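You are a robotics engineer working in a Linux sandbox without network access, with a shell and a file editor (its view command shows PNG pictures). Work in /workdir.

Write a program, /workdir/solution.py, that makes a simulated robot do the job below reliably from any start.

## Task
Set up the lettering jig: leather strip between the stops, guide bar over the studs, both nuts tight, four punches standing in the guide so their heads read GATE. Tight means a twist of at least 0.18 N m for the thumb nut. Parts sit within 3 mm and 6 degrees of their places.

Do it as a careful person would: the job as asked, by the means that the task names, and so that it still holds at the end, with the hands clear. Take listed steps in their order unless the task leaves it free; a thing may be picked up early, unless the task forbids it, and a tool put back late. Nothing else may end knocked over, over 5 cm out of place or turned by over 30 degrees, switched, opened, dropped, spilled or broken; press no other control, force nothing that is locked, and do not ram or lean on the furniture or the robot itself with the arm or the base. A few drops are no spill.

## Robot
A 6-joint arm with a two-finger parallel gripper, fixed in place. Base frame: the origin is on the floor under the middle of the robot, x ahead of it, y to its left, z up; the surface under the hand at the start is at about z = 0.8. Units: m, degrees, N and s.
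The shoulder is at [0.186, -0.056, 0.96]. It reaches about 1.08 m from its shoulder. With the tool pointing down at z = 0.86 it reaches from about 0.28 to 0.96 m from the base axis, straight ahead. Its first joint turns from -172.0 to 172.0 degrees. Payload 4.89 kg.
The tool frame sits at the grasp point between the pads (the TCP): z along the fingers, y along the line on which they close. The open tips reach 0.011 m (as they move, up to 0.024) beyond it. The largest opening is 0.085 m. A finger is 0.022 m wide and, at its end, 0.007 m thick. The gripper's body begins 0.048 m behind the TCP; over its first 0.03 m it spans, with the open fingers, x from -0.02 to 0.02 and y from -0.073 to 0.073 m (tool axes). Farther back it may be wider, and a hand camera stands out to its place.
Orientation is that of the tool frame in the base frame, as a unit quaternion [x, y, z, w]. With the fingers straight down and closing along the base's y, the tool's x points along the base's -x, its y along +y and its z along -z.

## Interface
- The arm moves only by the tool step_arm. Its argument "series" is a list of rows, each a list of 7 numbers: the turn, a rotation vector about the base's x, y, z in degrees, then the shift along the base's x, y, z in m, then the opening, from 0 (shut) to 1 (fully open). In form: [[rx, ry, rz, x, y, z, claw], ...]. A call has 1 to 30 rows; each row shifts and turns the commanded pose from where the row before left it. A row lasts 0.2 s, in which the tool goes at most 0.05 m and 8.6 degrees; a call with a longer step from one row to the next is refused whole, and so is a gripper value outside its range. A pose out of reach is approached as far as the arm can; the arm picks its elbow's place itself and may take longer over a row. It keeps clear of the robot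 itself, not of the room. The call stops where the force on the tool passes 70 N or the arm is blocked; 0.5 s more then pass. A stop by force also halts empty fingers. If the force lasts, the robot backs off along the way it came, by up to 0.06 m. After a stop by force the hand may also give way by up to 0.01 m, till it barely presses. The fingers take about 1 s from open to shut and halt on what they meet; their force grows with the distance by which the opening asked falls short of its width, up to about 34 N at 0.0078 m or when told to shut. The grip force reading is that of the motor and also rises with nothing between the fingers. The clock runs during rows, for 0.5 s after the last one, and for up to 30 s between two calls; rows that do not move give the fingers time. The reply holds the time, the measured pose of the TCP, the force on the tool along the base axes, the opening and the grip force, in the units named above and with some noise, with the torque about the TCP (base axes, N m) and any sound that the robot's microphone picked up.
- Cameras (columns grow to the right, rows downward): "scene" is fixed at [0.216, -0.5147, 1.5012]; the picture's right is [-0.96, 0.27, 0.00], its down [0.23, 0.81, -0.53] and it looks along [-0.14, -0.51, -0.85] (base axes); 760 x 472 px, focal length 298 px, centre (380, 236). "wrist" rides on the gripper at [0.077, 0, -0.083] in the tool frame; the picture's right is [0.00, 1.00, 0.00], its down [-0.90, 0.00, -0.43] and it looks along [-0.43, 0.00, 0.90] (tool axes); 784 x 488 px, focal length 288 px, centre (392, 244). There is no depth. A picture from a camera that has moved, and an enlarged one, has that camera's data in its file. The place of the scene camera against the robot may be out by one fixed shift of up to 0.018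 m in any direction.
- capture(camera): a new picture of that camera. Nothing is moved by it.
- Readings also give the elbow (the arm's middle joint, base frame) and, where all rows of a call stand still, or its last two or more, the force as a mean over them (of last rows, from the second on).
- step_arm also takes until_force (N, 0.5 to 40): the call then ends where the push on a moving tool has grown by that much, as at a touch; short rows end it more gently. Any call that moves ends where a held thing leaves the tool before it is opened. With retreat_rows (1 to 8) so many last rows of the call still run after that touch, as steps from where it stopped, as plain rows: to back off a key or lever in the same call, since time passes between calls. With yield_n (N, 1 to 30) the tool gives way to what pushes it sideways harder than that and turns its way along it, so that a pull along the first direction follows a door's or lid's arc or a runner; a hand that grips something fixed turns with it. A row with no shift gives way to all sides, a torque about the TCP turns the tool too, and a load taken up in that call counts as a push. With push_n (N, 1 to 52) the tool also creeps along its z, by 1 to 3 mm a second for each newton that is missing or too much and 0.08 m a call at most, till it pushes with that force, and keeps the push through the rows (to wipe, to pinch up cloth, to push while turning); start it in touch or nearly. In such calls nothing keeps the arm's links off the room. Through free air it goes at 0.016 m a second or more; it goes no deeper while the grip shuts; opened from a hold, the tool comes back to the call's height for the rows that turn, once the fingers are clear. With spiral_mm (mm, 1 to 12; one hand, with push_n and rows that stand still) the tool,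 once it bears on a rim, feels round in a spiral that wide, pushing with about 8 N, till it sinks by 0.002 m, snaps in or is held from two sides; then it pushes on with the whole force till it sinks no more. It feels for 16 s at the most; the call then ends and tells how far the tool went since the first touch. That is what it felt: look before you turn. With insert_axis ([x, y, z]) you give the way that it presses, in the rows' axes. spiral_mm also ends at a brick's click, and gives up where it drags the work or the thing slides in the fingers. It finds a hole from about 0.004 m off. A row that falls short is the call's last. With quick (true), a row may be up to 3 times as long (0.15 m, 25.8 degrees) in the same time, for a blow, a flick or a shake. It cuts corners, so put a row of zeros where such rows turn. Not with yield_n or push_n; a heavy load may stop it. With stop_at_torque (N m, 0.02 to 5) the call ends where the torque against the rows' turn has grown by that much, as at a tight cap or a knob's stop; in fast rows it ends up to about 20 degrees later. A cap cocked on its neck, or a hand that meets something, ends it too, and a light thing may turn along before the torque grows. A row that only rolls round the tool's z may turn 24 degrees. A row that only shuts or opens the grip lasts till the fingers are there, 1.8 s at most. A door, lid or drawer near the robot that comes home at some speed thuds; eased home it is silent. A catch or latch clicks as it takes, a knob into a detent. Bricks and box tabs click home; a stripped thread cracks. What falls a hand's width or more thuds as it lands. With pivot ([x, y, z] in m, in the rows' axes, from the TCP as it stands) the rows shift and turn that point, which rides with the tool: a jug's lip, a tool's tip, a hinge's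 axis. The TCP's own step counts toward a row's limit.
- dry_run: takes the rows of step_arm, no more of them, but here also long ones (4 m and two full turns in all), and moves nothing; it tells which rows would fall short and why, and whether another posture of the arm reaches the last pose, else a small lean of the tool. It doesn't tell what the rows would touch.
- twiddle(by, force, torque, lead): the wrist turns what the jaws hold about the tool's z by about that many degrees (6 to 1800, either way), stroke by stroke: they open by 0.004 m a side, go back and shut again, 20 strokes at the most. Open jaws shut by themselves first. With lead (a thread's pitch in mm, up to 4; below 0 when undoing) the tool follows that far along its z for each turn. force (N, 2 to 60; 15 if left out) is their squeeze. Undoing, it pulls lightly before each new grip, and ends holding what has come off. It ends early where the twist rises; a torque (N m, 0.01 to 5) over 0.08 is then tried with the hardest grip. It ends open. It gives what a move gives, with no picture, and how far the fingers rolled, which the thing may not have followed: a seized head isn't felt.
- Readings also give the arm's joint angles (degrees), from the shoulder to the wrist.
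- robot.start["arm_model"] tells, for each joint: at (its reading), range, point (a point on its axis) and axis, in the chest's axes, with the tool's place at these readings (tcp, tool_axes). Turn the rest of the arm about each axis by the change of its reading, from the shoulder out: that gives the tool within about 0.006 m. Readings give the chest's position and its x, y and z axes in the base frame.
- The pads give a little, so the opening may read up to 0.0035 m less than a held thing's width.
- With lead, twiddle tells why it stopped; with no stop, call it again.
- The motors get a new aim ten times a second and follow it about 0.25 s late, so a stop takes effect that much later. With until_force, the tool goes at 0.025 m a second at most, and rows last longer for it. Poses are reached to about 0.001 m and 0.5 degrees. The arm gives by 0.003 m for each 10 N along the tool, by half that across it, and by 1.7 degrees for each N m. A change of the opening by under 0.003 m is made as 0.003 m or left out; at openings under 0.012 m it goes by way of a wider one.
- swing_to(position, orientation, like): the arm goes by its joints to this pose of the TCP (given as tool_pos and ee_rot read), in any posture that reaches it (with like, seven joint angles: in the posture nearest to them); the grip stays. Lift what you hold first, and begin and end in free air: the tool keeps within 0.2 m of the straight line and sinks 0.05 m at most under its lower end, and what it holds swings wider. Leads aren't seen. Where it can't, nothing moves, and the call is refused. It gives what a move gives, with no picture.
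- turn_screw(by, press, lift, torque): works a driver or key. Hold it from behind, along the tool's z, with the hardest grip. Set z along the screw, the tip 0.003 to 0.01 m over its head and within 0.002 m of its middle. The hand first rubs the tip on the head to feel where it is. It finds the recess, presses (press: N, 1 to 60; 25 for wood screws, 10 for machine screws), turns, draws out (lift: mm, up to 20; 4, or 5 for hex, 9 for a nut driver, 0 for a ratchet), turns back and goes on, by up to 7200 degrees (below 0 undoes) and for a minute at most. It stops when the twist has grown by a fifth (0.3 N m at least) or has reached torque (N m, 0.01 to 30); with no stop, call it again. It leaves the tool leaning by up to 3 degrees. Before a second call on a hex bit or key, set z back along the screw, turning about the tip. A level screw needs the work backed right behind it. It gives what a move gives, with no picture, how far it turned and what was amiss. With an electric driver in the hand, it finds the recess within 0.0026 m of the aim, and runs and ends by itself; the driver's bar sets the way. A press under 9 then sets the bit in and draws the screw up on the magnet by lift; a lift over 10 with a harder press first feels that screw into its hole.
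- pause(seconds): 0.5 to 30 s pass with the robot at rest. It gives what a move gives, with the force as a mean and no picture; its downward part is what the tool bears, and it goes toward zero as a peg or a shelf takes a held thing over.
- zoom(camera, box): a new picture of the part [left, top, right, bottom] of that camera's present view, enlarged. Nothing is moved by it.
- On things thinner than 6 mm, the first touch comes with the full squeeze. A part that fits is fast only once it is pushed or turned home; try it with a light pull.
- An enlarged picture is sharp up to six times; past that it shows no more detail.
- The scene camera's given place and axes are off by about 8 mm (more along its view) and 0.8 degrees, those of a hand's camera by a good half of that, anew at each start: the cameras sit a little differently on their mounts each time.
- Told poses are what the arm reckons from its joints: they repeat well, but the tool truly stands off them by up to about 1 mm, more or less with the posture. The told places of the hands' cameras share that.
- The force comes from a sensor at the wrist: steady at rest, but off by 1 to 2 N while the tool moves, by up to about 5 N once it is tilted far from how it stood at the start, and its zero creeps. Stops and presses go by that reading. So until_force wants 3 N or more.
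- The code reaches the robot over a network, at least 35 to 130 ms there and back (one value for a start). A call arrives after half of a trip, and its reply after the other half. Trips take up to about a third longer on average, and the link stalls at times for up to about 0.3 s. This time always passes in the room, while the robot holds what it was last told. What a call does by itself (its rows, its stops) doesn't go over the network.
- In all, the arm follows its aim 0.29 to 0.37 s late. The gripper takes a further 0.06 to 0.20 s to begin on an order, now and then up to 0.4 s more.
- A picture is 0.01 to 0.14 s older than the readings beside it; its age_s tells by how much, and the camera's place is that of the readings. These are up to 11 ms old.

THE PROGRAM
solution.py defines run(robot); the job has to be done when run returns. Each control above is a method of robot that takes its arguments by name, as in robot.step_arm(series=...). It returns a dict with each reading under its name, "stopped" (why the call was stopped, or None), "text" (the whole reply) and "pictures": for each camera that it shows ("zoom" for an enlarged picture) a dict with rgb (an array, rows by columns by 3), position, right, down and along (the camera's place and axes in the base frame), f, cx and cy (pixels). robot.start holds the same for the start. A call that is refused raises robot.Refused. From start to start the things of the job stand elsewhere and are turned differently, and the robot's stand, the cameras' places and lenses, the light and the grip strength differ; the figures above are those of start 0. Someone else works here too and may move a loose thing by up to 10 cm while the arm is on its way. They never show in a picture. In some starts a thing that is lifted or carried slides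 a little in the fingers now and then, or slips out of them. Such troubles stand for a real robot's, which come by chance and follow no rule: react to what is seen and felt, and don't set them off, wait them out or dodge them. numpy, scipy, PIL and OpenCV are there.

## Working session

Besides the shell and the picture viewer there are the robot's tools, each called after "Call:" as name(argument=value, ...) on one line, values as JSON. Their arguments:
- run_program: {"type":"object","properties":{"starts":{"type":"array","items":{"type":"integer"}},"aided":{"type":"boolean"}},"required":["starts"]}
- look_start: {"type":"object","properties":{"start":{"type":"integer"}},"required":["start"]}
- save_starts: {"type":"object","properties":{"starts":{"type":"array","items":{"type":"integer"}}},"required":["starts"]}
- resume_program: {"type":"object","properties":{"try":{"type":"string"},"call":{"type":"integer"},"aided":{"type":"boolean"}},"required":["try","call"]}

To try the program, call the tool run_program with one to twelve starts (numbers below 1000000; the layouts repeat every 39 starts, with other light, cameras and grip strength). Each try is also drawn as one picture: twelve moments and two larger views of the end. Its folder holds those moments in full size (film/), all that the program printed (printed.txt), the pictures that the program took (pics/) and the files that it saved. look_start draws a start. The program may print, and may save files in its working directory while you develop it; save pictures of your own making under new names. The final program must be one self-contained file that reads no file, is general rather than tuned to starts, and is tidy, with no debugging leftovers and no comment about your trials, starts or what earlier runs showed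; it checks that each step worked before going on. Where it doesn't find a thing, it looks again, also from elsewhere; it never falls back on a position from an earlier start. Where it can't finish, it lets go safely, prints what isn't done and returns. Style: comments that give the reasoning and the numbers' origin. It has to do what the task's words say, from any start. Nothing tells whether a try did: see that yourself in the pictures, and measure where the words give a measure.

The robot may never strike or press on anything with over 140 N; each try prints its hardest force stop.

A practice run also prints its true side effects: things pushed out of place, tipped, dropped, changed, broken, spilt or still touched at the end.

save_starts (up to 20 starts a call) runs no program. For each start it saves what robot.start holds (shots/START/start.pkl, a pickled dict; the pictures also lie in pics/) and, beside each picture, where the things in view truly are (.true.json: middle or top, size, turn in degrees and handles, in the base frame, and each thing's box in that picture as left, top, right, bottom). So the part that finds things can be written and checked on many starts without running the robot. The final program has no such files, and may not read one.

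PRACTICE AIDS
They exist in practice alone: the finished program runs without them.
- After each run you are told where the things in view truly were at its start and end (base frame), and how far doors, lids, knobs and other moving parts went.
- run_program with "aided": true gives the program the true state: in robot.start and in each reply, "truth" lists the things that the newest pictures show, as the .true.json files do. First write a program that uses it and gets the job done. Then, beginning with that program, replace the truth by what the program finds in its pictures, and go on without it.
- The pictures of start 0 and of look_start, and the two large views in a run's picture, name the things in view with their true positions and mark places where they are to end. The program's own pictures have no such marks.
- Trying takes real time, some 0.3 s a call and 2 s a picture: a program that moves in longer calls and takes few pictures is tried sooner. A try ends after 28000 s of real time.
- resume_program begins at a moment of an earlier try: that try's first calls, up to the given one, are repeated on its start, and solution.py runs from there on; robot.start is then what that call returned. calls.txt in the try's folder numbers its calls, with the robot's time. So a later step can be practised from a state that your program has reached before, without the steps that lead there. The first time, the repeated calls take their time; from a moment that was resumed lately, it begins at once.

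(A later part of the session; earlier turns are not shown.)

```bash
cd /workdir && cat src/c_find.py
```

```text
# ---------------------------------------------------------------- recognising parts

def is_grey(colours):
    rgb = np.median(colours, 0)
    return np.ptp(rgb) < 0.25 * rgb.max() + 5


def is_blue(colours):
    return blueness(np.median(colours, 0)) > 0.1


def is_leather(colours):
    """Plain tan: unlike the red fob's, its green stands well over its blue."""
    red, green, blue = np.median(colours, 0)
    plain = np.median(np.abs(np.diff(np.log(colours[:, 1] + 5)))) < 0.06
    return plain and blue < 0.75 * red and 0 <= red - green < 3.2 * (green - blue)


def is_metal(colours):
    """Brass and steel mirror the room, so they may be anything but blue."""
    return blueness(np.median(colours, 0)) < 0.08


def is_white(colours):
    rgb = np.median(colours, 0)
    return np.ptp(rgb) < 0.35 * rgb.max() and rgb.max() > 60


class Shape:
    """A kind of part.

    outline: its top edges as it stands upright; edges: those that an eye sees then, and
    body: those it sees in any pose; boxes: its bulk; face, hue: where to read its colour,
    and the test for that; period: the turn after which it looks the same (0: round);
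    levels: likely heights of its underside over the desk (mm); sway: how far it may be
    expected to tilt about its x and y (degrees); toppled: its other ways of resting on
    the desk, each a quarter turn further from upright.
    """

    def __init__(self, outline, edges, boxes, face, hue, period, levels, sway,
                 body=None, toppled=()):
        self.outline, self.edges, self.body, self.boxes = outline, edges, body or edges, boxes
        self.face, self.hue = face[:, :3] * MM, hue
        self.period, self.levels = period, DESK + np.array(levels) * MM
        self.freedom = (*sway, 5, 10, 10, 8)
        self.rests = [np.eye(4), *toppled]
        self.top = np.array([0, 0, outline[:, 2].mean() * MM])
        self.middle = corners(boxes[:1]).mean(0)
        self.flip = about(self.middle, turn(rx=180))
        self.radius = np.linalg.norm(outline[:, :2], axis=1).max() * MM

    def coloured(self, view, T):
        colours = view.colours(carry(T, self.face))
        return len(colours) > 0.2 * len(self.face) and self.hue(colours)

    def yaws(self, cell, around=None):
        """Turns to try, so close that no edge moves by more than about a cell."""
        if not self.period:
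            return [0.0 if around is None else around]
        step = min(np.degrees(1.3 * cell / self.radius), 6.0)
        if around is None:
            return np.arange(0, self.period, step)
        return around + step * np.arange(-int(9 / step), int(9 / step) + 1)


def block(half_x, half_y, top, foot=0):
    return box((-half_x, -half_y, foot), (half_x, half_y, top))


A_JIG = Shape(np.vstack([rectangle(-PLATE[0], PLATE[0], -PLATE[1], PLATE[1], PLATE[2]), STOPS]),
              jig_edges,
              [block(*PLATE)] + [box((x - 3, -3, 0), (x + 3, 3, STUD_TOP)) for x in (-STUD_X, STUD_X)],
              rectangle(-85, 85, -27, 27, PLATE[2]), is_grey, 180, [0], (0, 0))
A_STRIP = Shape(STRIP_TOP, strip_edges, [block(*STRIP)],
                rectangle(-42, 42, -8, 8, STRIP[2]), is_leather, 180, [10, 0, 18], (1, 5))
A_BAR = Shape(np.vstack([rectangle(-BAR[0], BAR[0], -BAR[1], BAR[1], BAR[2]), BAR_HOLES]),
              bar_edges, [block(*BAR)],
              rectangle(-85, 85, -11, 11, BAR[2]), is_blue, 180, [0, 10, 19, 35], (5, 5))
A_NUT = Shape(np.vstack([NUT_BORE, NUT_RIM]), nut_edges,
              [block(NUT_R, NUT_R * 0.42, NUT_TOP)._replace(pose=turn(rz=a))
               for a in (0, 45, 90, 135)],
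              arc((0, 0, NUT_TOP), 9, 12), is_metal, 0, [0], (2, 2),
              toppled=[shift(-(NUT_HUB + NUT_TOP) / 2 * MM, 0, (NUT_R - 1) * MM) @ turn(ry=90),
                       shift(z=NUT_TOP * MM) @ turn(ry=180)])
# Steel mirrors the desk, so a standing punch is known by its label alone.
A_PUNCH = Shape(LABEL, label_edges, [block(*PUNCH, foot=DIE), block(6, 6, DIE)],
                rectangle(-5.7, 5.7, -5.7, 5.7, PUNCH[2], 2), is_white, 90, [RACK_FLOOR], (0, 0),
                body=punch_edges,
                toppled=[shift(-PUNCH[2] / 2 * MM, 0, PUNCH[0] * MM) @ turn(ry=90)])

WORD = "GATE"
NUTS = ("first nut", "second nut")
SHAPES = {"jig": A_JIG, "strip": A_STRIP, "bar": A_BAR,
          **dict.fromkeys(NUTS, A_NUT), **dict.fromkeys(WORD, A_PUNCH)}

Seen = namedtuple("Seen", "shape pose")


def bulk(seen):
    return placed(seen.pose, seen.shape.boxes)


def top_of(seen):
    return carry(seen.pose, seen.shape.top)


def middle_of(seen):
    return carry(seen.pose, seen.shape.middle)


def upright(seen):
    """A punch may lean by some 15 degrees in the rack's wide holes."""
    return tilt_of(seen.pose) < 20


def guesses(view, shape, point, radius, cell, levels, yaw=None, count=1):
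    """Places near the line of sight to `point` where outline and colour suit the shape."""
    found = []
    for level in levels:
        centre = view.onto(view.project(point), level + shape.top[2])
        found += candidates(view, shape.outline, level, centre, radius,
                            shape.yaws(cell, yaw), cell, count)
    kept = []
    for score, T in sorted(found, key=lambda guess: -guess[0]):
        # Of the same thing, guessed at several levels, the best guess is enough.
        pixel = view.project(carry(T, shape.top))
        again = any(np.linalg.norm(view.project(carry(K, shape.top)) - pixel)
                    * view.pixel_size(T[:3, 3]) < 0.5 * shape.radius for _, K in kept)
        if not again and shape.coloured(view, T):
            kept.append((score, T))
    return kept


def crossing(eyes, points):
    """The point nearest to the lines from the eyes through the points."""
    across = [np.eye(3) - np.outer(d, d) for d in unit(np.array(points) - eyes)]
    return np.linalg.solve(sum(across), sum(a @ eye for a, eye in zip(across, eyes)))


def right_way_up(views, shape, T):
    """The part at pose T; a nut's outline is much the same upside down, but its hub shows."""
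    if shape is A_NUT and T[2, 2] > 0.5 and support(views, lambda _: HUB_RIM, T @ shape.flip)[0] > 0.4:
        T = refine(views, nut_edges, T @ shape.flip, shape.freedom).pose
    return Seen(shape, T)


def measure(views, near, radius=0.02):
    """An upright part's pose from one or two views, given roughly where it is; None if it
    is not there."""
    shape, yaw = near.shape, yaw_of(near.pose)
    found = [guesses(view, shape, top_of(near), radius, min(shape.radius / 16, 0.001),
                     [near.pose[2, 3]], yaw) for view in views]
    starts = [near.pose]
    if all(found):
        tops = [carry(f[0][1], shape.top) for f in found]
        top = crossing([v.eye for v in views], tops) if len(views) > 1 else tops[0]
        starts.append(flat(top - shape.top,
                           np.mean([wrap(yaw_of(f[0][1]) - yaw) for f in found]) + yaw))
    freedom = shape.freedom
    if len(views) == 1:         # only a long part's size tells its distance
        freedom = ON_DESK if shape.radius < 0.04 else (*freedom[:5], 5)
    fit = max((refine(views, shape.edges, start, freedom) for start in starts),
              key=lambda fit: fit.support)
    # Parts that are there reach 0.85 to 1; wood grain and print stay under 0.7.
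    there = (fit.support > 0.72 and fit.pose[2, 3] > DESK - 0.012
             and any(shape.coloured(view, fit.pose) for view in views))
    return right_way_up(views, shape, fit.pose) if there else None


def bare_desk(views, beside):
    """Map of the bare desk: no view shows an edge there, it has the hue of the area `beside`
    the parts, and it hangs together with that area, which the floor does not."""
    hues, seen, edges = [], [], False
    for view in views:
        pixels = view.project(PLAN)
        light = np.log(view.sample(pixels) + 15)
        hues.append(cv2.blur(light - light.mean(2, keepdims=True), (3, 3)))
        shown = view.inside(pixels)
        shown[shown] = view.sees(PLAN[shown])
        seen.append(room_in(shown) > 0.012)
        # Grain and soft shadows change brightness by under 25 % a cell, and hue by 16 %.
        steps = cv2.morphologyEx(light.mean(2), cv2.MORPH_GRADIENT, np.ones((3, 3)))
        edges |= seen[-1] & (steps > 0.25)
    hues, seen = np.array(hues), np.array(seen)
    wood = np.median(hues[seen & beside], 0)
    bare = (seen & (np.linalg.norm(hues - wood, axis=3) < 0.16)).any(0) & ~edges
    _, patches = cv2.connectedComponents((room_in(bare) > 2.2 * CELL).astype(np.uint8))
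    joined = np.isin(patches, patches[beside & (patches > 0)])
    return widened(joined.astype(np.uint8), 2) > 0


def blue_spots(view):
    """Middles of the blue patches that have about the guide bar's size, the bluest first."""
    blue = blueness(view.smooth)
    mask = cv2.morphologyEx((blue > 0.2).astype(np.uint8), cv2.MORPH_CLOSE, np.ones((3, 3)))
    count, labels = cv2.connectedComponents(mask)
    spots = []
    for k in range(1, count):
        points = view.onto(np.argwhere(labels == k)[:, ::-1], DESK + 0.012)
        centre, sides, _ = cv2.minAreaRect(points[:, :2].astype(np.float32))
        # Seen at a slant, its 18 mm of height add to its width.
        if 0.12 < max(sides) < 0.23 and 0.02 < min(sides) < 0.08 and 0.3 < np.hypot(*centre) < 1.1:
            spots.append((-np.median(blue[labels == k]), *centre))
    return [np.array([x, y, DESK]) for _, x, y in sorted(spots)]


# ---------------------------------------------------------------- reading letters

# Middle lines of the letters' strokes, mm from the label's middle.
STROKES = {
    "G": [[(3.5, 2.9), (1.8, 4.1), (-0.5, 4.2), (-2.7, 3.1), (-3.9, 1), (-3.9, -1), (-2.7, -3.1),
           (-0.5, -4.2), (1.8, -4.1), (3.7, -3.2), (3.7, -0.7), (0.9, -0.7)]],
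    "A": [[(-3.9, -4.4), (0, 4.4), (3.9, -4.4)], [(-2.6, -2), (2.6, -2)]],
    "T": [[(-3.6, 4.2), (3.6, 4.2)], [(0, 4.2), (0, -4.4)]],
    "E": [[(3.3, 4.2), (-2.7, 4.2), (-2.7, -4.2), (3.3, -4.2)], [(-2.7, 0.2), (3.0, 0.2)]],
}


def glyph(letter):
    """The letter at four pixels to the millimetre, 11.5 mm square."""
    image = np.full((47, 47), 255, np.uint8)
    for stroke in STROKES[letter]:
        cv2.polylines(image, [np.rint(np.array(stroke) * 4 + 23).astype(np.int32)], False, 0, 6)
    return cv2.GaussianBlur(image.astype(np.float32), (0, 0), 1.5)


def read_letter(view, T):
    """The letter on the head of a punch at pose T (None if there is none), and that pose
    turned so that its x runs along the letter's line."""
    x, y = np.meshgrid(*[np.linspace(-7.25, 7.25, 59)] * 2)     # T may be 1.5 mm off
    label = np.dstack([x, y, np.full_like(x, PUNCH[2])]) * MM
    scores = []
    for spin in (0, 90, 180, 270):
        image = view.sample(view.project(carry(T @ turn(rz=spin), label))).mean(2)
        image = cv2.GaussianBlur(image, (0, 0), 1.5)
        scores += [(cv2.matchTemplate(image, glyph(letter), cv2.TM_CCOEFF_NORMED).max(),
                    letter, spin) for letter in WORD]
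    score, letter, spin = max(scores)
    # The right letter correlates by 0.8 and more, a wrong one by under 0.65.
    return (letter if score > 0.72 else None), T @ turn(rz=spin)


# ---------------------------------------------------------------- parts that have fallen

DIRECTIONS = 12                 # edges are sorted into so many


def edge_maps(view, pixel_size, reaches, masked):
    """For each direction, how well an edge that runs so is borne out at each pixel: by
    edges within `reaches` mm, beyond what grain and clutter give anywhere around."""
    free = np.pad(np.ones(view.size[::-1] - 2, np.float32), 1)
    for b in masked:
        outline = view.project(corners([b], MM)).clip(-5000, 5000).astype(np.int32)
        cv2.fillConvexPoly(free, cv2.convexHull(outline), 0)
    field, maps = edge_directions(view.smooth, 4.0), []
    for doubled in np.arange(DIRECTIONS) * 360 / DIRECTIONS:
        sharp = (np.maximum(field @ -heading(doubled)[:2], 0) ** 2 * free).astype(np.float32)
        near = np.mean([widened(sharp, int(reach * MM / pixel_size)) for reach in reaches], 0)
        maps.append((near - 0.7 * cv2.blur(near, (int(0.03 / pixel_size),) * 2)) * free)
    return np.array(maps)


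class Scatter:
    """Finds a part that may lie in any way: poses are strewn over the desk and the things
    on it, and those whose edges show best in all views climb to where they show better."""

    def __init__(self, views, shape):
        self.views, self.shape = views, shape
        self.random = np.random.default_rng(0)
        # Forty of the part's edge points, from its middle, for each of 400 lines of sight.
        self.sights = unit(self.random.normal(size=(400, 3)))
        models = [shape.body(shape.middle / MM + 300 * sight) for sight in self.sights]
        edges = np.array([m[np.linspace(0, len(m) - 1, 40).astype(int)] for m in models])
        self.points, self.ways = edges[..., :3] * MM - shape.middle, edges[..., 3:]

    def merit(self, turns, places, maps):
        total = 0
        for view, edge_map in zip(self.views, maps):
            axes = view.camera[:3, :3]
            rows, middles = turns.transpose(0, 2, 1) @ axes, (places - view.eye) @ axes
            sight = (self.sights @ (rows @ -middles[..., None])[..., 0].T).argmax(0)
            points, ways = self.points[sight] @ rows + middles[:, None], self.ways[sight] @ rows
            rays = points[..., :2] / points[..., 2:]
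            ways = ways[..., :2] - rays * ways[..., 2:]
            way = np.rint(np.arctan2(ways[..., 1], ways[..., 0]) * DIRECTIONS / np.pi).astype(int)
            pixels = np.rint(rays * view.f + view.centre).astype(int).clip(0, view.size - 1)
            total = total + edge_map[way % DIRECTIONS, pixels[..., 1], pixels[..., 0]].mean(1)
        return total

    def strewn(self, centre, radius, heights, count):
        """Poses at rest or leaning, let down until they touch what is under them."""
        random, shape = self.random, self.shape
        rests = np.array(shape.rests)[random.integers(len(shape.rests), size=count), :3, :3]
        leans = random.normal(size=(count, 3)) * random.choice([0, 0.2, 0.45], (count, 1))
        spins = np.outer(random.uniform(0, 2 * np.pi, count), [0, 0, 1])
        turns = (Rotation.from_rotvec(spins) * Rotation.from_rotvec(leans)).as_matrix() @ rests
        places = centre + random.uniform(-radius, radius, (count, 3)) * [1, 1, 0]
        body = filled(shape.boxes[:1], max(0.012, shape.radius / 5)) - shape.middle
        points = body @ turns.transpose(0, 2, 1) + places[:, None]
        # It may also lie on something unknown, or be sunk in a hole.
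        places[:, 2] += ((heights[cells_of(points)] - points[..., 2]).max(1)
                         + random.choice([0, 0, 0.006, -0.006], count))
        return turns, places

    def find(self, centre, radius, obstacles, twins):
        """The likeliest poses near `centre`, clear of the known `twins` of the part."""
        turns, places = self.strewn(centre, radius, relief(obstacles), 80000)
        size = np.mean([view.pixel_size(centre) for view in self.views])
        extent = np.linalg.norm(self.points, axis=2).max()
        for reaches, rounds in (((1.5, 3, 5), ((2000, 3), (1000, 2), (500, 1.5))),
                                ((0.5, 1, 2), ((300, 1), (200, 0.7), (100, 0.5)))):
            maps = [edge_maps(view, size, reaches, twins) for view in self.views]
            merits = np.hstack([self.merit(turns[k:k + 4000], places[k:k + 4000], maps)
                                for k in range(0, len(places), 4000)])
            for count, stride in rounds:        # so many of the best take steps of so many mm
                best = np.argsort(-merits)[:count]
                turns, places, merits = turns[best], places[best], merits[best]
                for _ in range(12):
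                    swing, slide = self.random.normal(size=(2, count, 3)) * stride * MM
                    tried = (Rotation.from_rotvec(swing / extent).as_matrix() @ turns,
                             places + 0.7 * slide)
                    merit = self.merit(*tried, maps)
                    up = merit > merits
                    turns[up], places[up], merits[up] = tried[0][up], tried[1][up], merit[up]
        kept = []
        for k in np.argsort(-merits):
            if all(np.linalg.norm(places[k] - places[j]) > 0.004
                   or turns[k, :, 2] @ turns[j, :, 2] < 0.97 for j in kept):
                kept.append(k)
        return [pose(places[k], turns[k]) @ pose(-self.shape.middle) for k in kept[:10]]


def measure_fallen(views, shape, T):
    """The support for a part that lies about in pose T, and its pose; None if it is not there."""
    if T[2, 2] < 0 and shape is not A_NUT:      # the others' edges are alike either way up
        T = T @ shape.flip
    fit = refine(views, shape.body, T, ANYHOW, (2, 1.2, 0.7, 0.5))
    seen = right_way_up(views, shape, fit.pose)
    whole = sum(len(shape.body(carry(inv(fit.pose), view.eye) / MM)) for view in views)
    # The edges of steel are faint; but from above, a punch that lies mirrors nothing coloured.
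    if shape is A_PUNCH:
        axis = carry(fit.pose, line((0, 0, 5), (0, 0, PUNCH[2] - 5))[:, :3] * MM)
        coloured = upright(seen) or any(len(c) and is_grey(c)
                                        for c in (view.colours(axis) for view in views))
    else:
        coloured = any(shape.coloured(view, fit.pose) for view in views)
    there = (fit.support > (0.68 if shape is A_PUNCH else 0.72) and fit.seen > 0.45 * whole
             and coloured and middle_of(seen)[2] > DESK - 0.002)
    return (fit.support, seen) if there else None
```

```bash
cd /workdir && cat src/d_hand.py src/e_bench.py
```

```text
# ---------------------------------------------------------------- the hand

MAX_OPENING = 0.085
# The arm's build, from robot.start["arm_model"]: where its first axis meets the shoulder's
# level, how far the wrist stands to the side of that, upper arm plus forearm, the link
# between the two first wrist joints, and the way from there to the TCP.
SHOULDER = np.array([0.06, 0.0, 0.96])
SIDEWAYS, ARM, WRIST_LINK, TOOL = 0.134, 0.817, 0.1, 0.242
SPARE_REACH = 0.008             # keeps the elbow bent by some 16 degrees
FIRST_LIMIT = 107               # further round, dry_run has the arm meet the robot's body


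class Trouble(Exception):
    """A step did not work; the message says what was seen or felt."""


class Slip(Trouble):
    """The load has left the fingers."""


class OutOfReach(Trouble):
    """The arm has stopped short of where it was sent."""


Posture = namedtuple("Posture", "first last spare wrist")


def posture(T):
    """The first and the last joint's angle at tool pose T, the reach to spare, and the
    places of the three wrist joints.

    The last joint reads 0 with the camera towards the robot; its range ends at 175.
    """
    wrist = carry(T, [0, 0, -TOOL]) - SHOULDER
    first = bearing(wrist) - np.degrees(np.arcsin(min(SIDEWAYS / np.hypot(*wrist[:2]), 1)))
    side = heading(first + 90)
    link = unit(np.cross(T[:3, 2], side))
    last = np.degrees(np.arctan2(link @ T[:3, 1], -link @ T[:3, 0]))
    joints = np.cumsum([wrist, -WRIST_LINK * link, -SIDEWAYS * side], 0)
    return Posture(first, last, ARM - np.linalg.norm(joints[2]), joints + SHOULDER)


def is_easy(p):
    return abs(p.first) < FIRST_LIMIT + 2 and abs(p.last) < 165 and p.spare > SPARE_REACH


def yaw_for(point, last=0.0):
    """The yaw of the downward tool over this point at which the last joint reads `last`."""
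    return posture(downward(point, 0)).first + 180 - last


def reachable(T, pivot):
    """Pose T, leant about the pivot until the wrist is near enough and not too far round."""
    outward = bearing(pivot - SHOULDER)
    for _ in range(19):
        p = posture(T)
        if p.spare < SPARE_REACH:
            T = about(pivot, turn(*(2 * heading(outward - 90)))) @ T
        elif abs(p.first) > FIRST_LIMIT:
            T = about(pivot, turn(*(2 * np.sign(p.first) * heading(outward)))) @ T
        else:
            break
    return T


def tip_reach(opening):
    """How far the fingertips stand beyond the TCP: they swing on 57 mm links."""
    return np.sqrt(0.0571 ** 2 - (opening / 2 - 0.0049) ** 2) - 0.0321


def finger_boxes(opening):
    """The fingers and their links in the tool frame, a little generously."""
    w, tip = opening / 2 / MM, tip_reach(opening) / MM
    boxes = []
    for s in (1, -1):
        boxes += [box((-12, s * (w - 0.6), tip + 0.6), (12, s * (w + 8.5), tip - 39)),
                  box((-15, s * (w + 4), tip - 16), (15, s * (w + 15), tip - 45)),
                  box((-20, s * (w + 1), tip - 35), (20, s * (w + 30), tip - 70))]
    return boxes


# The gripper's body and the camera.
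HOUSING = [box((-38, -65, -48), (38, 65, -100)), box((52, -25, -68), (104, 25, -120))]


def hand_boxes(opening):
    return finger_boxes(opening) + HOUSING


class Hand:
    """The arm, its gripper and its camera."""

    def __init__(self, robot):
        self.robot = robot
        self.note(robot.start)
        self.aim = self.pose                # the commanded pose
        self.grip = 1.0                     # the commanded opening, 0 to 1
        self.mount = np.eye(4)              # the camera's error on its mount
        self.wide = View(robot.start["pictures"]["wrist"])
        self.camera = inv(self.pose) @ self.wide.told

    def note(self, reply):
        self.pose = pose(reply["tool_pos"], Rotation.from_quat(reply["ee_rot"]).as_matrix())
        self.opening = reply["grip_width"]
        self.stopped = reply["stopped"] or ""

    def step(self, rows, **options):
        reply = self.robot.step_arm(series=[[*map(float, r), self.grip] for r in rows], **options)
        self.note(reply)
        short = "out of reach" in reply["text"]
        if self.stopped or short or "push_n" in options:
            self.aim = self.pose
        if "held thing left" in self.stopped:
            raise Slip("a part slipped out of the fingers")
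        if short:
            raise OutOfReach("the arm cannot get there")

    def way_to(self, goal, stride):
        """Poses along the straight way. The tool leans straight over too, and rolls in the
        direction that the last joint's range allows."""
        start, end = posture(self.aim), posture(goal)
        axis = np.cross(self.aim[:3, 2], goal[:3, 2])
        lean = axis / max(np.linalg.norm(axis), 1e-9) * tilt_of(inv(self.aim) @ goal)
        roll = end.last - start.last - wrap(end.first - start.first)
        roll += wrap(yaw_of(inv(turn(*lean) @ self.aim) @ goal) - roll)
        way = goal[:3, 3] - self.aim[:3, 3]
        # A row may turn by 8.6 degrees.
        n = np.ceil(max(np.linalg.norm(way) / stride, np.linalg.norm([roll, *lean]) / 8.4, 1))
        return [pose(way * share) @ about(self.aim[:3, 3], turn(*(lean * share)))
                @ self.aim @ turn(rz=roll * share) for share in np.arange(1, n + 1) / n]

    def follow(self, way, **options):
        """Goes through the poses, one a row; gives whether it got there without a stop."""
        rows = [[*turn_between(a, b), *(b - a)[:3, 3]] for a, b in zip([self.aim] + way, way)]
        for k in range(0, len(rows), 30):
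            self.step(rows[k:k + 30], **options)
            if self.stopped:
                return False
        self.aim = way[-1]
        return True

    def fly(self, way):
        """A way through free air; the still row at its end lets the arm catch up."""
        if not self.follow(way + way[-1:]):
            raise Trouble(f"the arm was stopped ({self.stopped})")

    def move(self, goal, stride=0.035):
        self.fly(self.way_to(goal, stride))

    def feel(self, goal, force=4.0, stride=0.005):
        """A slow move that ends at a touch; gives whether there was one."""
        return not self.follow(self.way_to(goal, stride), until_force=force)

    def sink(self, goal, short=0.0025):
        """Feels its way down; gives whether it came within `short` of the goal's height.
        The force reading wavers, so a touch counts only if it is felt again."""
        for _ in range(2):
            if self.pose[2, 3] > goal[2, 3] + 0.007 and self.feel(shift(z=0.006) @ goal):
                continue
            self.settle(shift(z=0.006) @ goal, 0.7)
            if not self.feel(goal, stride=0.002) or self.pose[2, 3] < goal[2, 3] + short:
                return True
        return False

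    def touch_down(self, goal):
        """Feels its way down; gives whether it was stopped twice at the same height."""
        height = np.inf
        while self.feel(goal, stride=0.002):
            if height - self.pose[2, 3] < 0.0015:
                return True
            height = self.pose[2, 3]
        return False

    def settle(self, goal, within=0.5):
        """The joints stick and slip by up to a millimetre, differently at each move: so the
        rest of the way is asked for again until the tool stands `within` so many mm."""
        for _ in range(4):
            if apart(self.pose, goal) < within * MM and abs(turn_between(self.pose, goal)[2]) < 0.4:
                return
            self.aim = self.pose
            self.move(goal)

    def set_opening(self, opening):
        grip = float(np.clip(opening / MAX_OPENING, 0, 1))
        if grip != self.grip:
            self.grip = grip
            self.step([np.zeros(6)])

    def twiddle(self, by, torque, pitch):
        """Turns a nut; gives the twist that stopped it (0 if none did) and the degrees rolled."""
        reply = self.robot.twiddle(by=float(by), force=15, torque=torque, lead=pitch)
        self.note(reply)
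        self.aim, self.grip = self.pose, min(self.opening / MAX_OPENING, 1.0)
        if "hold nothing" in self.stopped:
            raise Trouble("there is no nut between the fingers")
        short = re.search(r"at about ([\d.]+) N m", self.stopped)
        twist = float(short[1]) if short else torque * ("twist" in self.stopped)
        return twist, abs(reply["fingers rolled"])

    def viewpoint(self, target, yaw, distance):
        """Tool pose from which the camera, on the side towards yaw, looks at the target."""
        in_tool = carry(self.camera, [0, 0, distance])
        return reachable(downward(target, yaw) @ pose(-in_tool), target)

    def look(self, points=None):
        """A wrist picture, enlarged as far as it still shows these points."""
        if points is None:
            picture = self.robot.capture(camera="wrist")["pictures"]["wrist"]
        else:
            self.wide.camera = self.pose @ self.camera @ self.mount
            size = self.wide.size
            pixels = np.clip(self.wide.project(points), 0, size)
            # Enlarging more than six times shows no more detail.
            share = np.clip((np.ptp(pixels, axis=0) / size).max(), 1 / 6, 0.99)
            corner = np.clip((pixels.min(0) + pixels.max(0) - share * size) / 2,
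                             0, (1 - share) * size)
            frame = [float(v) for v in (*corner, *(corner + share * size))]
            picture = self.robot.zoom(camera="wrist", box=frame)["pictures"]["zoom"]
        return View(picture, self.mount, placed(self.pose, finger_boxes(self.opening)))


# ---------------------------------------------------------------- finding things on the desk

RACK_BLOCK = block(18, 18, 15)  # the rack, 84 x 84 x 20, is four such, each round a punch's foot
HIGH_VIEW = 0.33                # from so far the hand is over the pencils, wherever a part has rolled

# Maps: where the desk is bare, where nothing unknown can stand high, and how far it is
# from the desk's front edge.
Desk = namedtuple("Desk", "bare low depth")


class Bench:
    """What is known of the things on the desk, and the looking that keeps it true."""

    def __init__(self, robot):
        self.hand = Hand(robot)
        self.where = {}         # name: Seen
        self.fresh = set()      # names of those measured since anything may have moved them
        self.taken = set()      # names of those that have been in the fingers
        self.lost = {}          # name: the place where it was last seen or held
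        self.rack = {}          # letter: the pose of its place in the rack
        self.yaws = {}          # name: the way in which its x last pointed
        self.middle = None      # where to begin a search
        self.desk = None
        self.load = None        # the name of the part in the fingers ...
        self.held = None        # ... and its pose in the tool frame

    # -- room to move in

    def carried(self, tool):
        return Seen(SHAPES[self.load], tool @ self.held)

    def obstacles(self, *but):
        return ([RACK_BLOCK._replace(pose=T) for T in self.rack.values()]
                + [b for name, seen in self.where.items()
                   if name not in but and name != self.load for b in bulk(seen)])

    def raised(self, T):
        """Tool pose T, lifted until the hand clears all parts by 12 mm."""
        level = max([DESK + (RACK_FLOOR + PUNCH[2]) * MM]
                    + [corners([b])[:, 2].max() for b in self.obstacles()]) + 0.012
        for _ in range(3):
            lowest = corners(placed(T, hand_boxes(self.hand.opening)))[:, 2].min()
            T = shift(z=max(level - lowest, 0)) @ T
            T = reachable(T, carry(T, [0, 0, 0.04]))
        return T

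    def rise(self):
        hand = self.hand
        goal = self.raised(hand.aim)
        climb, leans = goal[2, 3] - hand.aim[2, 3], tilt_of(inv(hand.aim) @ goal) > 0.5
        if leans and climb > 0.002:     # clear of the part before it leans
            with suppress(OutOfReach):
                hand.move(shift(z=min(climb, 0.02)) @ hand.aim)
        if leans or climb > 0.002:
            hand.move(goal)

    def travel(self, goal):
        """Takes the empty hand to the goal or, if that lies low, to the clear level over it."""
        self.rise()
        self.hand.move(self.raised(goal))

    def ferry(self, goal):
        """Takes the load to just over the goal. It goes slowly and no higher than it has to,
        so that it comes to no harm and stays near if it falls."""
        hand = self.hand
        # Unknown things between the parts are flat; the highest is the strip's 10 mm rest.
        ground = widened(relief(self.obstacles(), DESK + 0.012), 3)
        body = filled(hand_boxes(hand.opening) + bulk(self.carried(np.eye(4))), 0.008)
        way = [hand.aim] + hand.way_to(goal, 0.014)
        levels = []
        for T in way:
            points = carry(T, body)
            levels.append(T[2, 3] + (ground[cells_of(points)] + 0.008 - points[:, 2]).max())
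        # The arm cuts corners: it is up a row early, and climbs by 15 mm a row at the most.
        rows = np.arange(len(way))
        levels = (levels - 0.015 * np.maximum(np.abs(rows - rows[:, None]) - 1, 0)).max(1)
        way = [reachable(shift(z=level - T[2, 3]) @ T, T[:3, 3]) for T, level in zip(way, levels)]
        hand.fly(hand.way_to(way[0], 0.012) + way)

    # -- looking

    def look(self, points, *subjects):
        """A picture of the points; all known things but its subjects may be in the way."""
        blockers = self.obstacles(*subjects)
        if self.load and self.load not in subjects:
            blockers += bulk(self.carried(self.hand.pose))
        return self.hand.look(points).behind(blockers)

    def face(self, target, yaw, distance, aside=0.0):
        """Turns the camera on the target. If the arm stops short, the view from there has to do."""
        self.rise()
        self.hand.set_opening(MAX_OPENING)
        with suppress(OutOfReach):
            self.travel(self.hand.viewpoint(target, yaw, distance) @ shift(y=aside))

    def look_round(self, name, points, target, distance, yaws):
        """Pictures of the points from several sides, the nearest side first."""
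        views = []
        ends = [abs(wrap(yaw - yaw_of(self.hand.aim))) for yaw in (yaws[0], yaws[-1])]
        for yaw in yaws if ends[0] < ends[1] else yaws[::-1]:
            self.face(target, yaw, distance)
            views.append(self.look(points, name))
        return views

    def outlooks(self, centre):
        """Goes to one place after another from which to see the desk around `centre`."""
        outward = unit((centre - SHOULDER) * [1, 1, 0])
        left = np.cross([0, 0, 1], outward)
        for out, side in ((0.05, 0), (-0.1, 0.17), (-0.1, -0.17), (0.1, 0.15), (0.1, -0.15)):
            target = np.array([*(centre + out * outward + side * left)[:2], DESK])
            target += outward * max(0.58 - np.linalg.norm((target - SHOULDER)[:2]), 0)
            self.face(target, yaw_for(target), 0.44)
            yield self.hand.look(), target

    def twins(self, name):
        """The other known parts that look like this one."""
        return [seen for other, seen in self.where.items()
                if other != name and seen.shape is SHAPES[name]]

    def remember(self, name, seen):
        if name in ("jig", "bar"):      # alike from both ends: their x is kept the same way round
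            seen = Seen(seen.shape, aligned(seen.pose, self.yaws.get(name, 0), 180))
            self.yaws[name] = yaw_of(seen.pose)
        if name in WORD and name not in self.taken and tilt_of(seen.pose) < 3:
            self.note_rack(name, seen.pose)
        self.where[name] = seen

    def note_rack(self, letter, T):
        """A punch that the hand has not touched shows where the rack now is."""
        before = self.rack.setdefault(letter, T)
        if apart(before, T) > 0.008 or abs(turn_between(before, T)[2]) > 12:
            motion = flat((*T[:2, 3], before[2, 3]), yaw_of(T)) @ inv(before)
            self.rack = {other: motion @ place for other, place in self.rack.items()}
            for other in set(self.rack) - self.taken:
                self.where[other] = Seen(A_PUNCH, self.rack[other])
                self.fresh.discard(other)

    def identify(self, name, view, seen):
        """Notes a part that has been measured; gives whether it is the one asked for.
        A standing punch goes by its letter."""
        if seen is None:
            return False
        found = name
        if seen.shape is A_PUNCH and upright(seen):
            found, T = read_letter(view, seen.pose)
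            seen = Seen(A_PUNCH, T)
        if found:
            self.remember(found, seen)
        return found == name

    def spot(self, name, view, centre, radius=0.35):
        """Looks for an upright part in a wide view, and makes sure in enlarged ones."""
        shape = SHAPES[name]
        cell = 0.002 if shape.radius > 0.04 else 0.0012
        found = [Seen(shape, T) for score, T in
                 guesses(view, shape, centre, radius, cell, shape.levels, count=30)
                 if score > 0.52 and 0.3 < apart(T, pose(SHOULDER)) < 1.05
                 and all(apart(T, twin.pose) > 0.014 for twin in self.twins(name))]
        for guess in found[:6]:
            close = self.look(corners(bulk(guess), 0.015), name)
            if self.identify(name, close, measure([close], guess, 0.008)):
                return True
        return False

    def rummage(self, name, place):
        """Looks from three sides for a part that lies anyhow within 0.1 m of the place."""
        shape, centre = SHAPES[name], np.array([*place[:2], DESK + 0.015])
        rim = [centre + (0.11 + shape.radius / 2) * heading(a) for a in range(0, 360, 30)]
        views = self.look_round(name, np.array(rim), centre, HIGH_VIEW,
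                                [yaw_for(centre, last) for last in (-100, 0, 100)])
        twins = [b for twin in self.twins(name) for b in bulk(twin)]
        fits = [measure_fallen(views, shape, T)
                for T in Scatter(views, shape).find(centre, 0.1, self.obstacles(name), twins)]
        found = []
        for _, seen in sorted(filter(None, fits), key=lambda fit: -fit[0]):
            if all(np.linalg.norm(middle_of(seen) - middle_of(other)) > 0.01 for other in found):
                found.append(seen)
        return found[:3]

    def sightings(self, name):
        """Looks further and further afield, and gives what might be the part."""
        if name == "jig" and "bar" in self.where and self.where["bar"].pose[2, 3] > DESK + 0.015:
            bar = self.locate("bar").pose       # it hides much of the jig, but shows where that is
            yield Seen(A_JIG, flat((*bar[:2, 3], DESK), yaw_of(bar)))
        place = self.lost.get(name, self.middle)
        if name in self.lost:
            yield from self.rummage(name, place)
        for view, target in self.outlooks(place):
            if self.spot(name, view, (place + target) / 2):
                yield self.where[name]
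        for way in [np.zeros(3)] + [heading(a) for a in range(0, 360, 60)]:
            yield from self.rummage(name, place + 0.16 * way)

    def inspect(self, name):
        """Measures a part from near by; gives whether it was about where last seen."""
        near = self.where[name]
        shape, points = near.shape, corners(bulk(near), 0.018)
        if upright(near):
            distance = 0.16 + 0.6 * shape.radius
            yaw = yaw_for(top_of(near))
            if shape.radius > 0.04:     # a long part shows best between the fingers
                yaw = yaw_of(aligned(near.pose, yaw, 180))
            views = self.look_round(name, points, top_of(near), distance, [yaw - 30, yaw + 30])
            seen = measure(views, near)
        else:
            target = middle_of(near)
            views = self.look_round(name, points, target, HIGH_VIEW,
                                    [yaw_for(target, last) for last in (-100, 0, 100)])
            _, seen = measure_fallen(views, shape, near.pose) or (0, None)
        return any(self.identify(name, view, seen) for view in views)

    def search(self, name):
        if name in self.where:
            self.lost[name] = middle_of(self.where.pop(name))
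        for guess in self.sightings(name):
            self.where[name] = guess
            if self.inspect(name):
                self.survey()       # much may have changed since the last
                return
            del self.where[name]
        raise Trouble(f"the {name} is nowhere to be seen")

    def locate(self, name):
        """A fresh measure of a part, wherever it now is."""
        before = self.where.get(name)
        if before is None or not (name in self.fresh or self.inspect(name)):
            self.search(name)
        self.fresh.add(name)
        if name == "jig" and before and apart(before.pose, self.where[name].pose) > 0.005:
            for other in set(self.where) - self.fresh:      # what lay on it has gone along
                on_jig = inv(before.pose) @ self.where[other].pose
                if (np.abs(on_jig[:2, 3]) < np.array(PLATE[:2]) * MM).all():
                    self.where[other] = Seen(SHAPES[other], self.where[name].pose @ on_jig)
        return self.where[name]

    # -- getting to know the desk

    def find_bar(self):
        """The bar's blue shows from afar. Failing that, the reach is swept from above."""
        views = [View(picture) for picture in self.hand.robot.start["pictures"].values()]
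        found = [guess for view in views for p in blue_spots(view)
                 for guess in guesses(view, A_BAR, p, 0.03, 0.002, [DESK])]
        # The blue machines at the back of the desk fit its outline by under 0.5.
        spots = [T[:3, 3] for score, T in sorted(found, key=lambda guess: -guess[0]) if score > 0.55]
        first = bearing(self.hand.pose[:3, 3])
        sweep = [heading(np.clip(first + a, -90, 110)) * 0.55 + [0, 0, DESK]
                 for a in (0, 35, -35, 70, -70, 105, -105, 140, -140)]
        for centre in spots[:2] + sweep:
            view, _ = next(self.outlooks(centre))
            if any(self.spot("bar", view, p, 0.03) for p in blue_spots(view)):
                self.middle = self.where["bar"].pose[:3, 3]
                return
        raise Trouble("the guide bar is nowhere to be seen")

    def calibrate(self):
        """The camera sits up to some 8 mm off its told place. Views of the bar from all
        round agree only with the true one."""
        for _ in range(3):
            views, singles = [], []
            for last, distance, side in ((0, 0.30, 0.09), (120, 0.22, 0), (-40, 0.22, -0.06),
                                         (-120, 0.22, 0)):
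                bar = self.where["bar"]
                target = top_of(bar)
                self.face(target, yaw_for(target, last), distance, side)
                views.append(self.look(corners(bulk(bar), 0.025), "bar"))
                singles.append(measure(views[-1:], bar, 0.025))
                if singles[-1] is None:
                    any(self.spot("bar", view, target) for view, _ in self.outlooks(target))
                    break
            else:
                mount, T, error = fit_mount(views, bar_edges, [s.pose for s in singles])
                if error < 0.22:            # mm; a bar that stood still gives about 0.1
                    self.hand.mount = mount
                    self.remember("bar", Seen(A_BAR, T))
                    return
        raise Trouble("the hand's camera could not be calibrated")

    def survey(self):
        """Notes where the parts are and what is round them, so that the hand can keep clear."""
        views = []
        for view, target in itertools.islice(self.outlooks(self.middle), 3):
            views.append(view)
            for name in SHAPES:
                if name not in self.where:
                    self.spot(name, view, target)
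        self.map_desk(views)

    def map_desk(self, views):
        from_parts = room_in(relief(self.obstacles()) < DESK + MM)
        bare = bare_desk(views, (from_parts > 0.015) & (from_parts < 0.035))
        if not bare.any():
            raise Trouble("no bare desk is to be seen")
        aisle = enclosed(bare | (np.linalg.norm(PLAN[..., :2], axis=2) < 0.1)) & ~enclosed(bare)
        self.desk = Desk(bare, bare | aisle | (from_parts < 0.035), room_in(~aisle))
```

```bash
cd /workdir && cat src/f_handle.py
```

```text
# ---------------------------------------------------------------- handling parts

# A way to take a part as it rests: its width between the pads, the fingertips' height over
# its underside, how far from its middle they may sit (all mm), how far the hand may lean,
# and the turn of the pads from its y (degrees).
Grip = namedtuple("Grip", "width tips offsets lean spin", defaults=((0,), 0, 0))
# For each rest of a shape. Only the very first grip fits between the stops, nuts and punches.
GRIPS = {
    A_STRIP: [[Grip(31, -1.5, (0, 12, -12, 25, -25)), Grip(31, -1.5, (38, -38, 48, -48))]],
    A_BAR: [[Grip(30, 4, (0, 12, -12, 25, -25, 40, -40)), Grip(30, 9, (0, 30, -30, 55, -55))]],
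    A_NUT: [[Grip(27, 4.5), Grip(27, 9, (0, 5, -5), 10)],
            [Grip(27, 6, (0, 6, -6), 10), Grip(16, 8, (0, 6, -6), 10, 90)],
            [Grip(27, 1.5), Grip(27, 5, (0, 5, -5), 10)]],
    A_PUNCH: [[Grip(14, 30, (0,), 25), Grip(14, 42, (0,), 25)],
              [Grip(14, 2, (0, 9, -9, 18, -18, 26, -26), 25), Grip(14, 7, (0, 12, -12, 24, -24), 25),
               Grip(60, 2, (0, 7, -7), 10, 90)]],
}
# With its tips on the desk the hand can lean so far with the camera under it, and so far the
# other way: together the quarter turn that a toppled part needs.
TUMBLE_LEANS = (35, 55)
# How far (mm) the pads then reach past the part's middle towards the side that goes down:
# on a nut to 1 mm from that side, on a punch so that they hold it over its weight.
TUMBLE_REACHES = {(A_PUNCH, 1): 8, (A_NUT, 1): 9.7, (A_NUT, 2): 12}

Grasp = namedtuple("Grasp", "tool opening width part working")


def tool_on(T, grip, along=0.0, lean=0.0):
    """The tool's pose on a part that rests in the frame T, leant about the line on which
    the pads close. The pads are 22 mm wide: the further they lean, the nearer to the
    middle comes their lower corner."""
    a = np.radians(lean)
    beyond = 11 * np.sign(a) * (np.cos(a) - np.cos(2 * a))
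    return (T @ shift((along - beyond) * MM, 0, (grip.tips + 11 * abs(np.sin(a))) * MM)
            @ turn(ry=lean) @ turn(rx=180) @ shift(z=-tip_reach(grip.width * MM)))


def levelled(T):
    """A tilt that is within the error of measuring is none."""
    return flat(T[:3, 3], yaw_of(T)) if tilt_of(T) < 3 else T


def stances(seen):
    """The number of the rest that a part is nearest to, and the frames in which it has
    that rest, with the turn about its own axis that each of them takes."""
    shape, T = seen
    rest = min(int(round(tilt_of(T) / 90)), len(shape.rests) - 1)
    step = shape.period or (3 if rest == 1 else 15)
    frames = [(levelled(T @ turn(rz=spin) @ inv(shape.rests[rest])), spin)
              for spin in range(0, 360 if rest == 1 else 180, step)]
    frames.sort(key=lambda frame: round(tilt_of(frame[0])))
    return rest, frames[:1] if rest == 1 else frames


class Clearing:
    """Rates places on the desk for setting a part down and, if it is toppled, for turning
    it over there. A place is a level frame; the hand leans along its x."""

    HAND = filled(hand_boxes(0.04), 0.02)
    JOINT = filled([block(60, 60, -60, -65)], 0.02)     # the underside of a wrist joint

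    def __init__(self, seen, lying, obstacles, desk):
        heights = relief(obstacles, DESK - 0.012)
        self.ground, self.low = widened(heights, 3) + 0.008, desk.low
        rest, _ = stances(seen)
        self.toppled = rest > 0
        self.footprint = filled(placed(seen.shape.rests[rest], seen.shape.boxes), 0.02)
        bare = desk.bare & (heights < DESK)
        if lying:               # the map may show the part itself
            bare |= (room_in(relief(bulk(seen)) < DESK + MM) < 0.02) & (heights < DESK)
        # The fingers want 4 cm beside the part. Within 9 cm of the edge it could fall off,
        # and from 21 cm back on, the hand comes near the machines and pencils.
        self.costs = (0.04 / room_in(bare).clip(MM, 0.04) + 2 * 0.09 / desk.depth.clip(MM, 0.09)
                      + 40 * (desk.depth - 0.21).clip(0)
                      + np.linalg.norm(PLAN - middle_of(seen), axis=2))

    def cost(self, place):
        cost = self.costs[cells_of(carry(place, self.footprint))].max()
        for lean in (TUMBLE_LEANS[0], -TUMBLE_LEANS[1]) if self.toppled else (0,):
            tool = tool_on(place, Grip(27, 1), 0, lean)
            p = posture(tool)
            for points in carry(tool, self.HAND), (p.wrist[:, None] + self.JOINT).reshape(-1, 3):
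                cells = cells_of(points)
                cost += 1 - self.low[cells].mean() + 20 * (points[:, 2] < self.ground[cells]).any()
            # With over half a metre to spare the arm is folded against the robot's stand.
            cost += 20 * (not is_easy(p) or p.spare > 0.5) + 0.1 * max(abs(p.first) - 102, 0)
            cost += 0.005 * max(abs(p.last) - 120, 0)
        return cost

    def best(self):
        spots, floors = PLAN[::4, ::4].reshape(-1, 3), self.costs[::4, ::4].ravel()
        best = np.inf, None
        for k in np.argsort(floors)[:400]:
            for yaw in range(0, 360, 15) if floors[k] < best[0] else ():
                place = flat(spots[k], yaw)
                best = min(best, (self.cost(place), place), key=lambda choice: choice[0])
        return best[1]


class Handler(Bench):
    """Takes parts up, stands them upright and puts them in their seats."""

    def __init__(self, robot):
        super().__init__(robot)
        self.bumps = []         # boxes where the fingertips have met something unknown
        self.shunned = []       # boxes on the desk where something has gone wrong
        self.width = None       # of the load, between the pads

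    def grasps(self, name):
        """All ways to take a part, each with a cost for its grip, offset and lean."""
        seen = self.where[name]
        rest, frames = stances(seen)
        for rank, grip in enumerate(GRIPS[seen.shape][rest]):
            for (frame, spin), side, along, lean, slack in itertools.product(
                    frames, (0, 180), grip.offsets, range(-grip.lean, grip.lean + 1, 5), (12, 7)):
                tool = tool_on(frame @ turn(rz=grip.spin + side), grip, along, lean)
                working = rest == rank == 0 and (
                    seen.shape is not A_PUNCH or (spin == 0 and upright(seen)))
                cost = (6 * (rank > 0) + 0.3 * (12 - slack) + 0.1 * abs(along)
                        + 0.15 * abs(lean) + 0.05 * (180 - tilt_of(tool)))
                yield cost, Grasp(tool, (grip.width + slack) * MM, grip.width * MM,
                                  frame @ seen.shape.rests[rest], working)

    def choose_grasp(self, name, seat=None):
        """The grasp with the most room for the hand, the least lean and an easy wrist.
        It is a working one if the part can go to its `seat` in it."""
        T = self.where[name].pose
        near = [b for b in self.obstacles(name) + self.bumps if apart(b.pose, T) < 0.25]
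        # Tips that reach a little too deep stop on the desk in good time.
        near.append(Box(np.eye(4), np.array([-2, -2, 0]), np.array([2, 2, DESK - 0.005])))
        hands, best = {}, (np.inf, None)
        for cost, grasp in sorted(self.grasps(name), key=lambda choice: choice[0]):
            postures = [posture(grasp.tool), posture(shift(z=0.02) @ grasp.tool)]
            if cost > best[0] or tilt_of(grasp.tool) < 135 or not all(map(is_easy, postures)):
                continue
            if seat is not None and grasp.working:
                postures.append(posture(shift(z=0.03) @ seat @ inv(grasp.part) @ grasp.tool))
                grasp = grasp._replace(working=is_easy(postures[-1]))
            if grasp.opening not in hands:
                hands[grasp.opening] = np.vstack([filled(finger_boxes(grasp.opening), 0.005),
                                                  filled(HOUSING, 0.015)])
            crowded = (3 - clearance(carry(grasp.tool, hands[grasp.opening]), near) / MM).clip(0)
            wrist = max(abs(p.last) for p in postures)
            cost += (3 * crowded.max() + 0.1 * crowded.sum() + 12 * (not grasp.working)
                     + 0.02 * wrist + 0.1 * max(wrist - 90, 0))
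            if cost < best[0]:
                best = cost, grasp
        if best[1] is None:
            raise Trouble(f"the {name} is out of reach")
        return best[1]

    def reach_down(self, tool, opening):
        hand = self.hand
        self.travel(tool)
        hand.set_opening(opening)
        if not hand.sink(tool):
            for tip in finger_boxes(opening)[::3]:
                self.bumps.append(Box(shift(z=-0.01) @ hand.pose, np.array(
                    [*tip.lo[:2], tip.hi[2] - 0.01]), tip.hi))
            raise Trouble("the fingers met something on the way down")

    def take(self, name, grasp):
        hand = self.hand
        self.fresh -= {name, "jig"}
        self.reach_down(grasp.tool, grasp.opening)
        # Asking for 8 mm less than the width gives the full squeeze.
        hand.set_opening(grasp.width - 0.009 if grasp.width > 0.021 else 0)
        if abs(hand.opening - grasp.width) > 0.004:
            width = hand.opening
            hand.set_opening(grasp.opening)
            raise Trouble(f"the fingers closed to {width / MM:.0f} mm")
        # The pads draw the part to their middle and turn it square to them.
        x, _, z = carry(inv(hand.pose), grasp.tool[:3, 3])
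        self.load, self.width = name, grasp.width
        self.held = shift(x, 0, z) @ inv(grasp.tool) @ grasp.part
        self.taken.add(name)

    def let_go(self):
        hand = self.hand
        self.where[self.load], self.load = self.carried(hand.pose), None
        hand.set_opening(self.width + 0.009)
        self.rise()

    def check_load(self):
        """Measures the load again, as it may have slid; gives the picture. The pads leave
        it free only to shift along them and to turn about the line between them."""
        hand = self.hand
        if hand.opening < self.width - 0.006:
            raise Slip("a part slipped out of the fingers")
        seen = self.carried(hand.pose)
        view = hand.look(corners(bulk(seen), 0.025))
        views, freedom = [view.behind(self.obstacles(*SHAPES))], (0.5, 3, 0.5, 3, 0.5, 1.5)
        best = refine(views, seen.shape.body, seen.pose, freedom)
        if best.support < 0.8:
            pads = carry(hand.pose, [0, 0, tip_reach(hand.opening) - 0.008])
            for swing, x, z in itertools.product((0, -6, 6, -14, 14), (0, -5, 5), (0, 4, 9)):
                slid = about(pads, turn(*(swing * hand.pose[:3, 1]))) @ seen.pose
                slid = pose(hand.pose[:3, :3] @ [x * MM, 0, z * MM]) @ slid
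                fit = refine(views, seen.shape.body, slid, freedom)
                if fit.support > best.support + 0.03:
                    best = fit
        if best.support > 0.6:
            self.held = inv(hand.pose) @ best.pose
        return view

    # -- setting parts down and standing them up

    def clearing(self, name, seen):
        return Clearing(seen, name != self.load, self.obstacles(name) + self.shunned, self.desk)

    def set_down(self, seat):
        """Puts the load on the desk, in this pose; lets go only once the desk bears it."""
        hand = self.hand
        self.ferry(seat @ inv(self.held))
        self.check_load()
        goal = seat @ inv(self.held)
        hand.move(shift(z=0.018) @ goal, 0.01)
        if not hand.touch_down(shift(z=-0.01) @ goal):
            raise Trouble("the desk is not felt where it should be")
        self.let_go()

    def let_down(self):
        """Puts the load on whatever is under it."""
        height = corners(bulk(self.carried(self.hand.pose)))[:, 2].min() - DESK
        if self.hand.touch_down(shift(z=-height - 0.01) @ self.hand.aim):
            self.let_go()

    def park(self):
        """Puts the load down in the open, resting as it now hangs."""
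        seen = self.carried(self.hand.pose)
        rest, frames = stances(seen)
        self.held = self.held @ turn(rz=frames[0][1])
        place = self.clearing(self.load, seen).best()
        step = 180 if rest == 1 or seen.shape.period == 180 else 15
        last = posture(self.hand.pose).last

        def strain(seat):
            p = posture(seat @ inv(self.held))
            return not is_easy(p), abs(p.last - last / 2)

        self.set_down(min((place @ turn(rz=turned) @ seen.shape.rests[rest]
                           for turned in range(0, 360, step)), key=strain))

    def find_head(self, letter):
        """Looks at both ends of a lying punch; its head is the one with the white label."""
        T, ends = self.where[letter].pose, []
        for end in (T, T @ A_PUNCH.flip):
            head, out = carry(end, A_PUNCH.top), bearing(end[:3, 2])
            self.face(head + 0.03 * heading(out), out, 0.2)
            view = self.hand.look(head + corners([block(12, 12, 12, -12)]))
            if read_letter(view, end)[0]:
                ends.append((np.median(view.colours(carry(end, A_PUNCH.face))), len(ends), end))
        if not ends:
            raise Trouble("neither end of a fallen punch shows a letter")
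        self.where[letter] = Seen(A_PUNCH, max(ends)[2])

    def tumble(self, name, parked):
        """Turns a toppled part a quarter turn towards upright, if it lies flat on the desk,
        where it was `parked` or about as well in the open; gives whether it did."""
        shape = SHAPES[name]
        rest, ((frame, _), *_) = stances(self.where[name])
        if rest == 0 or tilt_of(frame) > 8 or frame[2, 3] > DESK + 0.003:
            return False
        clearing = self.clearing(name, self.where[name])
        place = min((flat((*frame[:2, 3], DESK), yaw_of(frame) + turned)
                     for turned in range(0, 360, 180 if rest == 1 else 15)), key=clearing.cost)
        if not parked and clearing.cost(place) > clearing.cost(clearing.best()) + 0.4:
            return False
        if shape is A_PUNCH:
            self.find_head(name)
        # The hand first leans towards the end that comes up, which is made the frame's x.
        back = int(rest == 1 and self.where[name].pose[:3, 2] @ place[:3, 0] < 0)
        frame, lean = place @ turn(rz=180 * back), TUMBLE_LEANS[back]
        width = GRIPS[shape][rest][0].width * MM
        across, up, _ = 11 * heading(lean)      # from the middle of a tip to its corners
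        tool = (frame @ shift((across - TUMBLE_REACHES[shape, rest]) * MM, 0, (up + 1) * MM)
                @ turn(ry=lean) @ downward((0, 0, tip_reach(width)), 180 * back))
        self.take(name, Grasp(tool, width + 0.012, width, frame @ shape.rests[rest], False))
        self.set_down(frame @ shape.rests[rest - 1])
        return True

    def fetch(self, name, seat=None):
        """Gets a part into the fingers in a working grasp. One that is toppled, or hemmed
        in, is first moved into the open and stood upright."""
        put = None
        for _ in range(7):
            middle = middle_of(self.locate(name))
            if not self.tumble(name, put is not None and np.linalg.norm(middle - put) < 0.01):
                grasp = self.choose_grasp(name, seat)
                self.take(name, grasp)
                if grasp.working:
                    return
                self.park()
            put = middle_of(self.where[name])
        raise Trouble(f"the {name} does not stay upright")

    # -- seating parts

    def tool_for(self, seat):
        """The tool pose that has the load in this seat."""
        shape = SHAPES[self.load]
        if shape is not A_PUNCH:
            turned = yaw_for(seat[:3, 3]) + yaw_of(turn(rx=180) @ self.held)
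            seat = aligned(seat, turned, shape.period)
        return seat @ inv(self.held)

    def gap(self, seat):
        return (self.hand.pose @ self.held)[2, 3] - seat[2, 3]

    def insert(self, base, place, entry):
        """Lowers the load to `place` in the base's frame and lets go; the last `entry` of
        the way is guided by stops, studs or a socket."""
        hand = self.hand
        for _ in range(3):
            seat = self.where[base].pose @ place
            self.ferry(self.tool_for(seat))
            if hand.feel(shift(z=entry + 0.005) @ self.tool_for(seat)):
                hand.move(shift(z=0.008) @ hand.aim)
            # Load and base in one close picture: the camera's errors cancel.
            view = self.check_load()
            view = view.behind(self.obstacles(base) + bulk(self.carried(hand.pose)))
            shape, T = self.where[base]
            fit = refine([view], shape.edges, T, (0, 0, 0.2, 0.5, 0.5, 0), (1.2, 0.7, 0.5))
            if fit.support < 0.4:       # little of it shows past the load
                raise Trouble(f"the {base} is no longer where it was")
            self.where[base] = Seen(shape, fit.pose)
            seat = fit.pose @ place
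            goal = self.tool_for(seat)
            if not hand.feel(shift(z=entry + 0.003) @ goal):
                hand.settle(hand.aim)
                if self.lower(goal, seat, entry):
                    self.let_go()
                    return
        raise Trouble("it does not go into its place")

    def lower(self, goal, seat, entry):
        """Gives whether the load went home. One that only rubs goes on under a firmer push.
        Where it bears on a rim, or on the shoulder under a stud's thread, the hand feels
        round for the way in."""
        hand = self.hand
        hand.feel(shift(z=-0.003) @ goal, 5, 0.002)
        if self.gap(seat) > 0.004:
            hand.feel(shift(z=-0.003 - self.gap(seat)) @ hand.aim, 10, 0.002)
        if self.gap(seat) > 0.004 and entry > 0.008:
            hand.step([np.zeros(6)] * 5, push_n=8, spiral_mm=2.5, insert_axis=[0, 0, -1])
        return self.gap(seat) < 0.004
```

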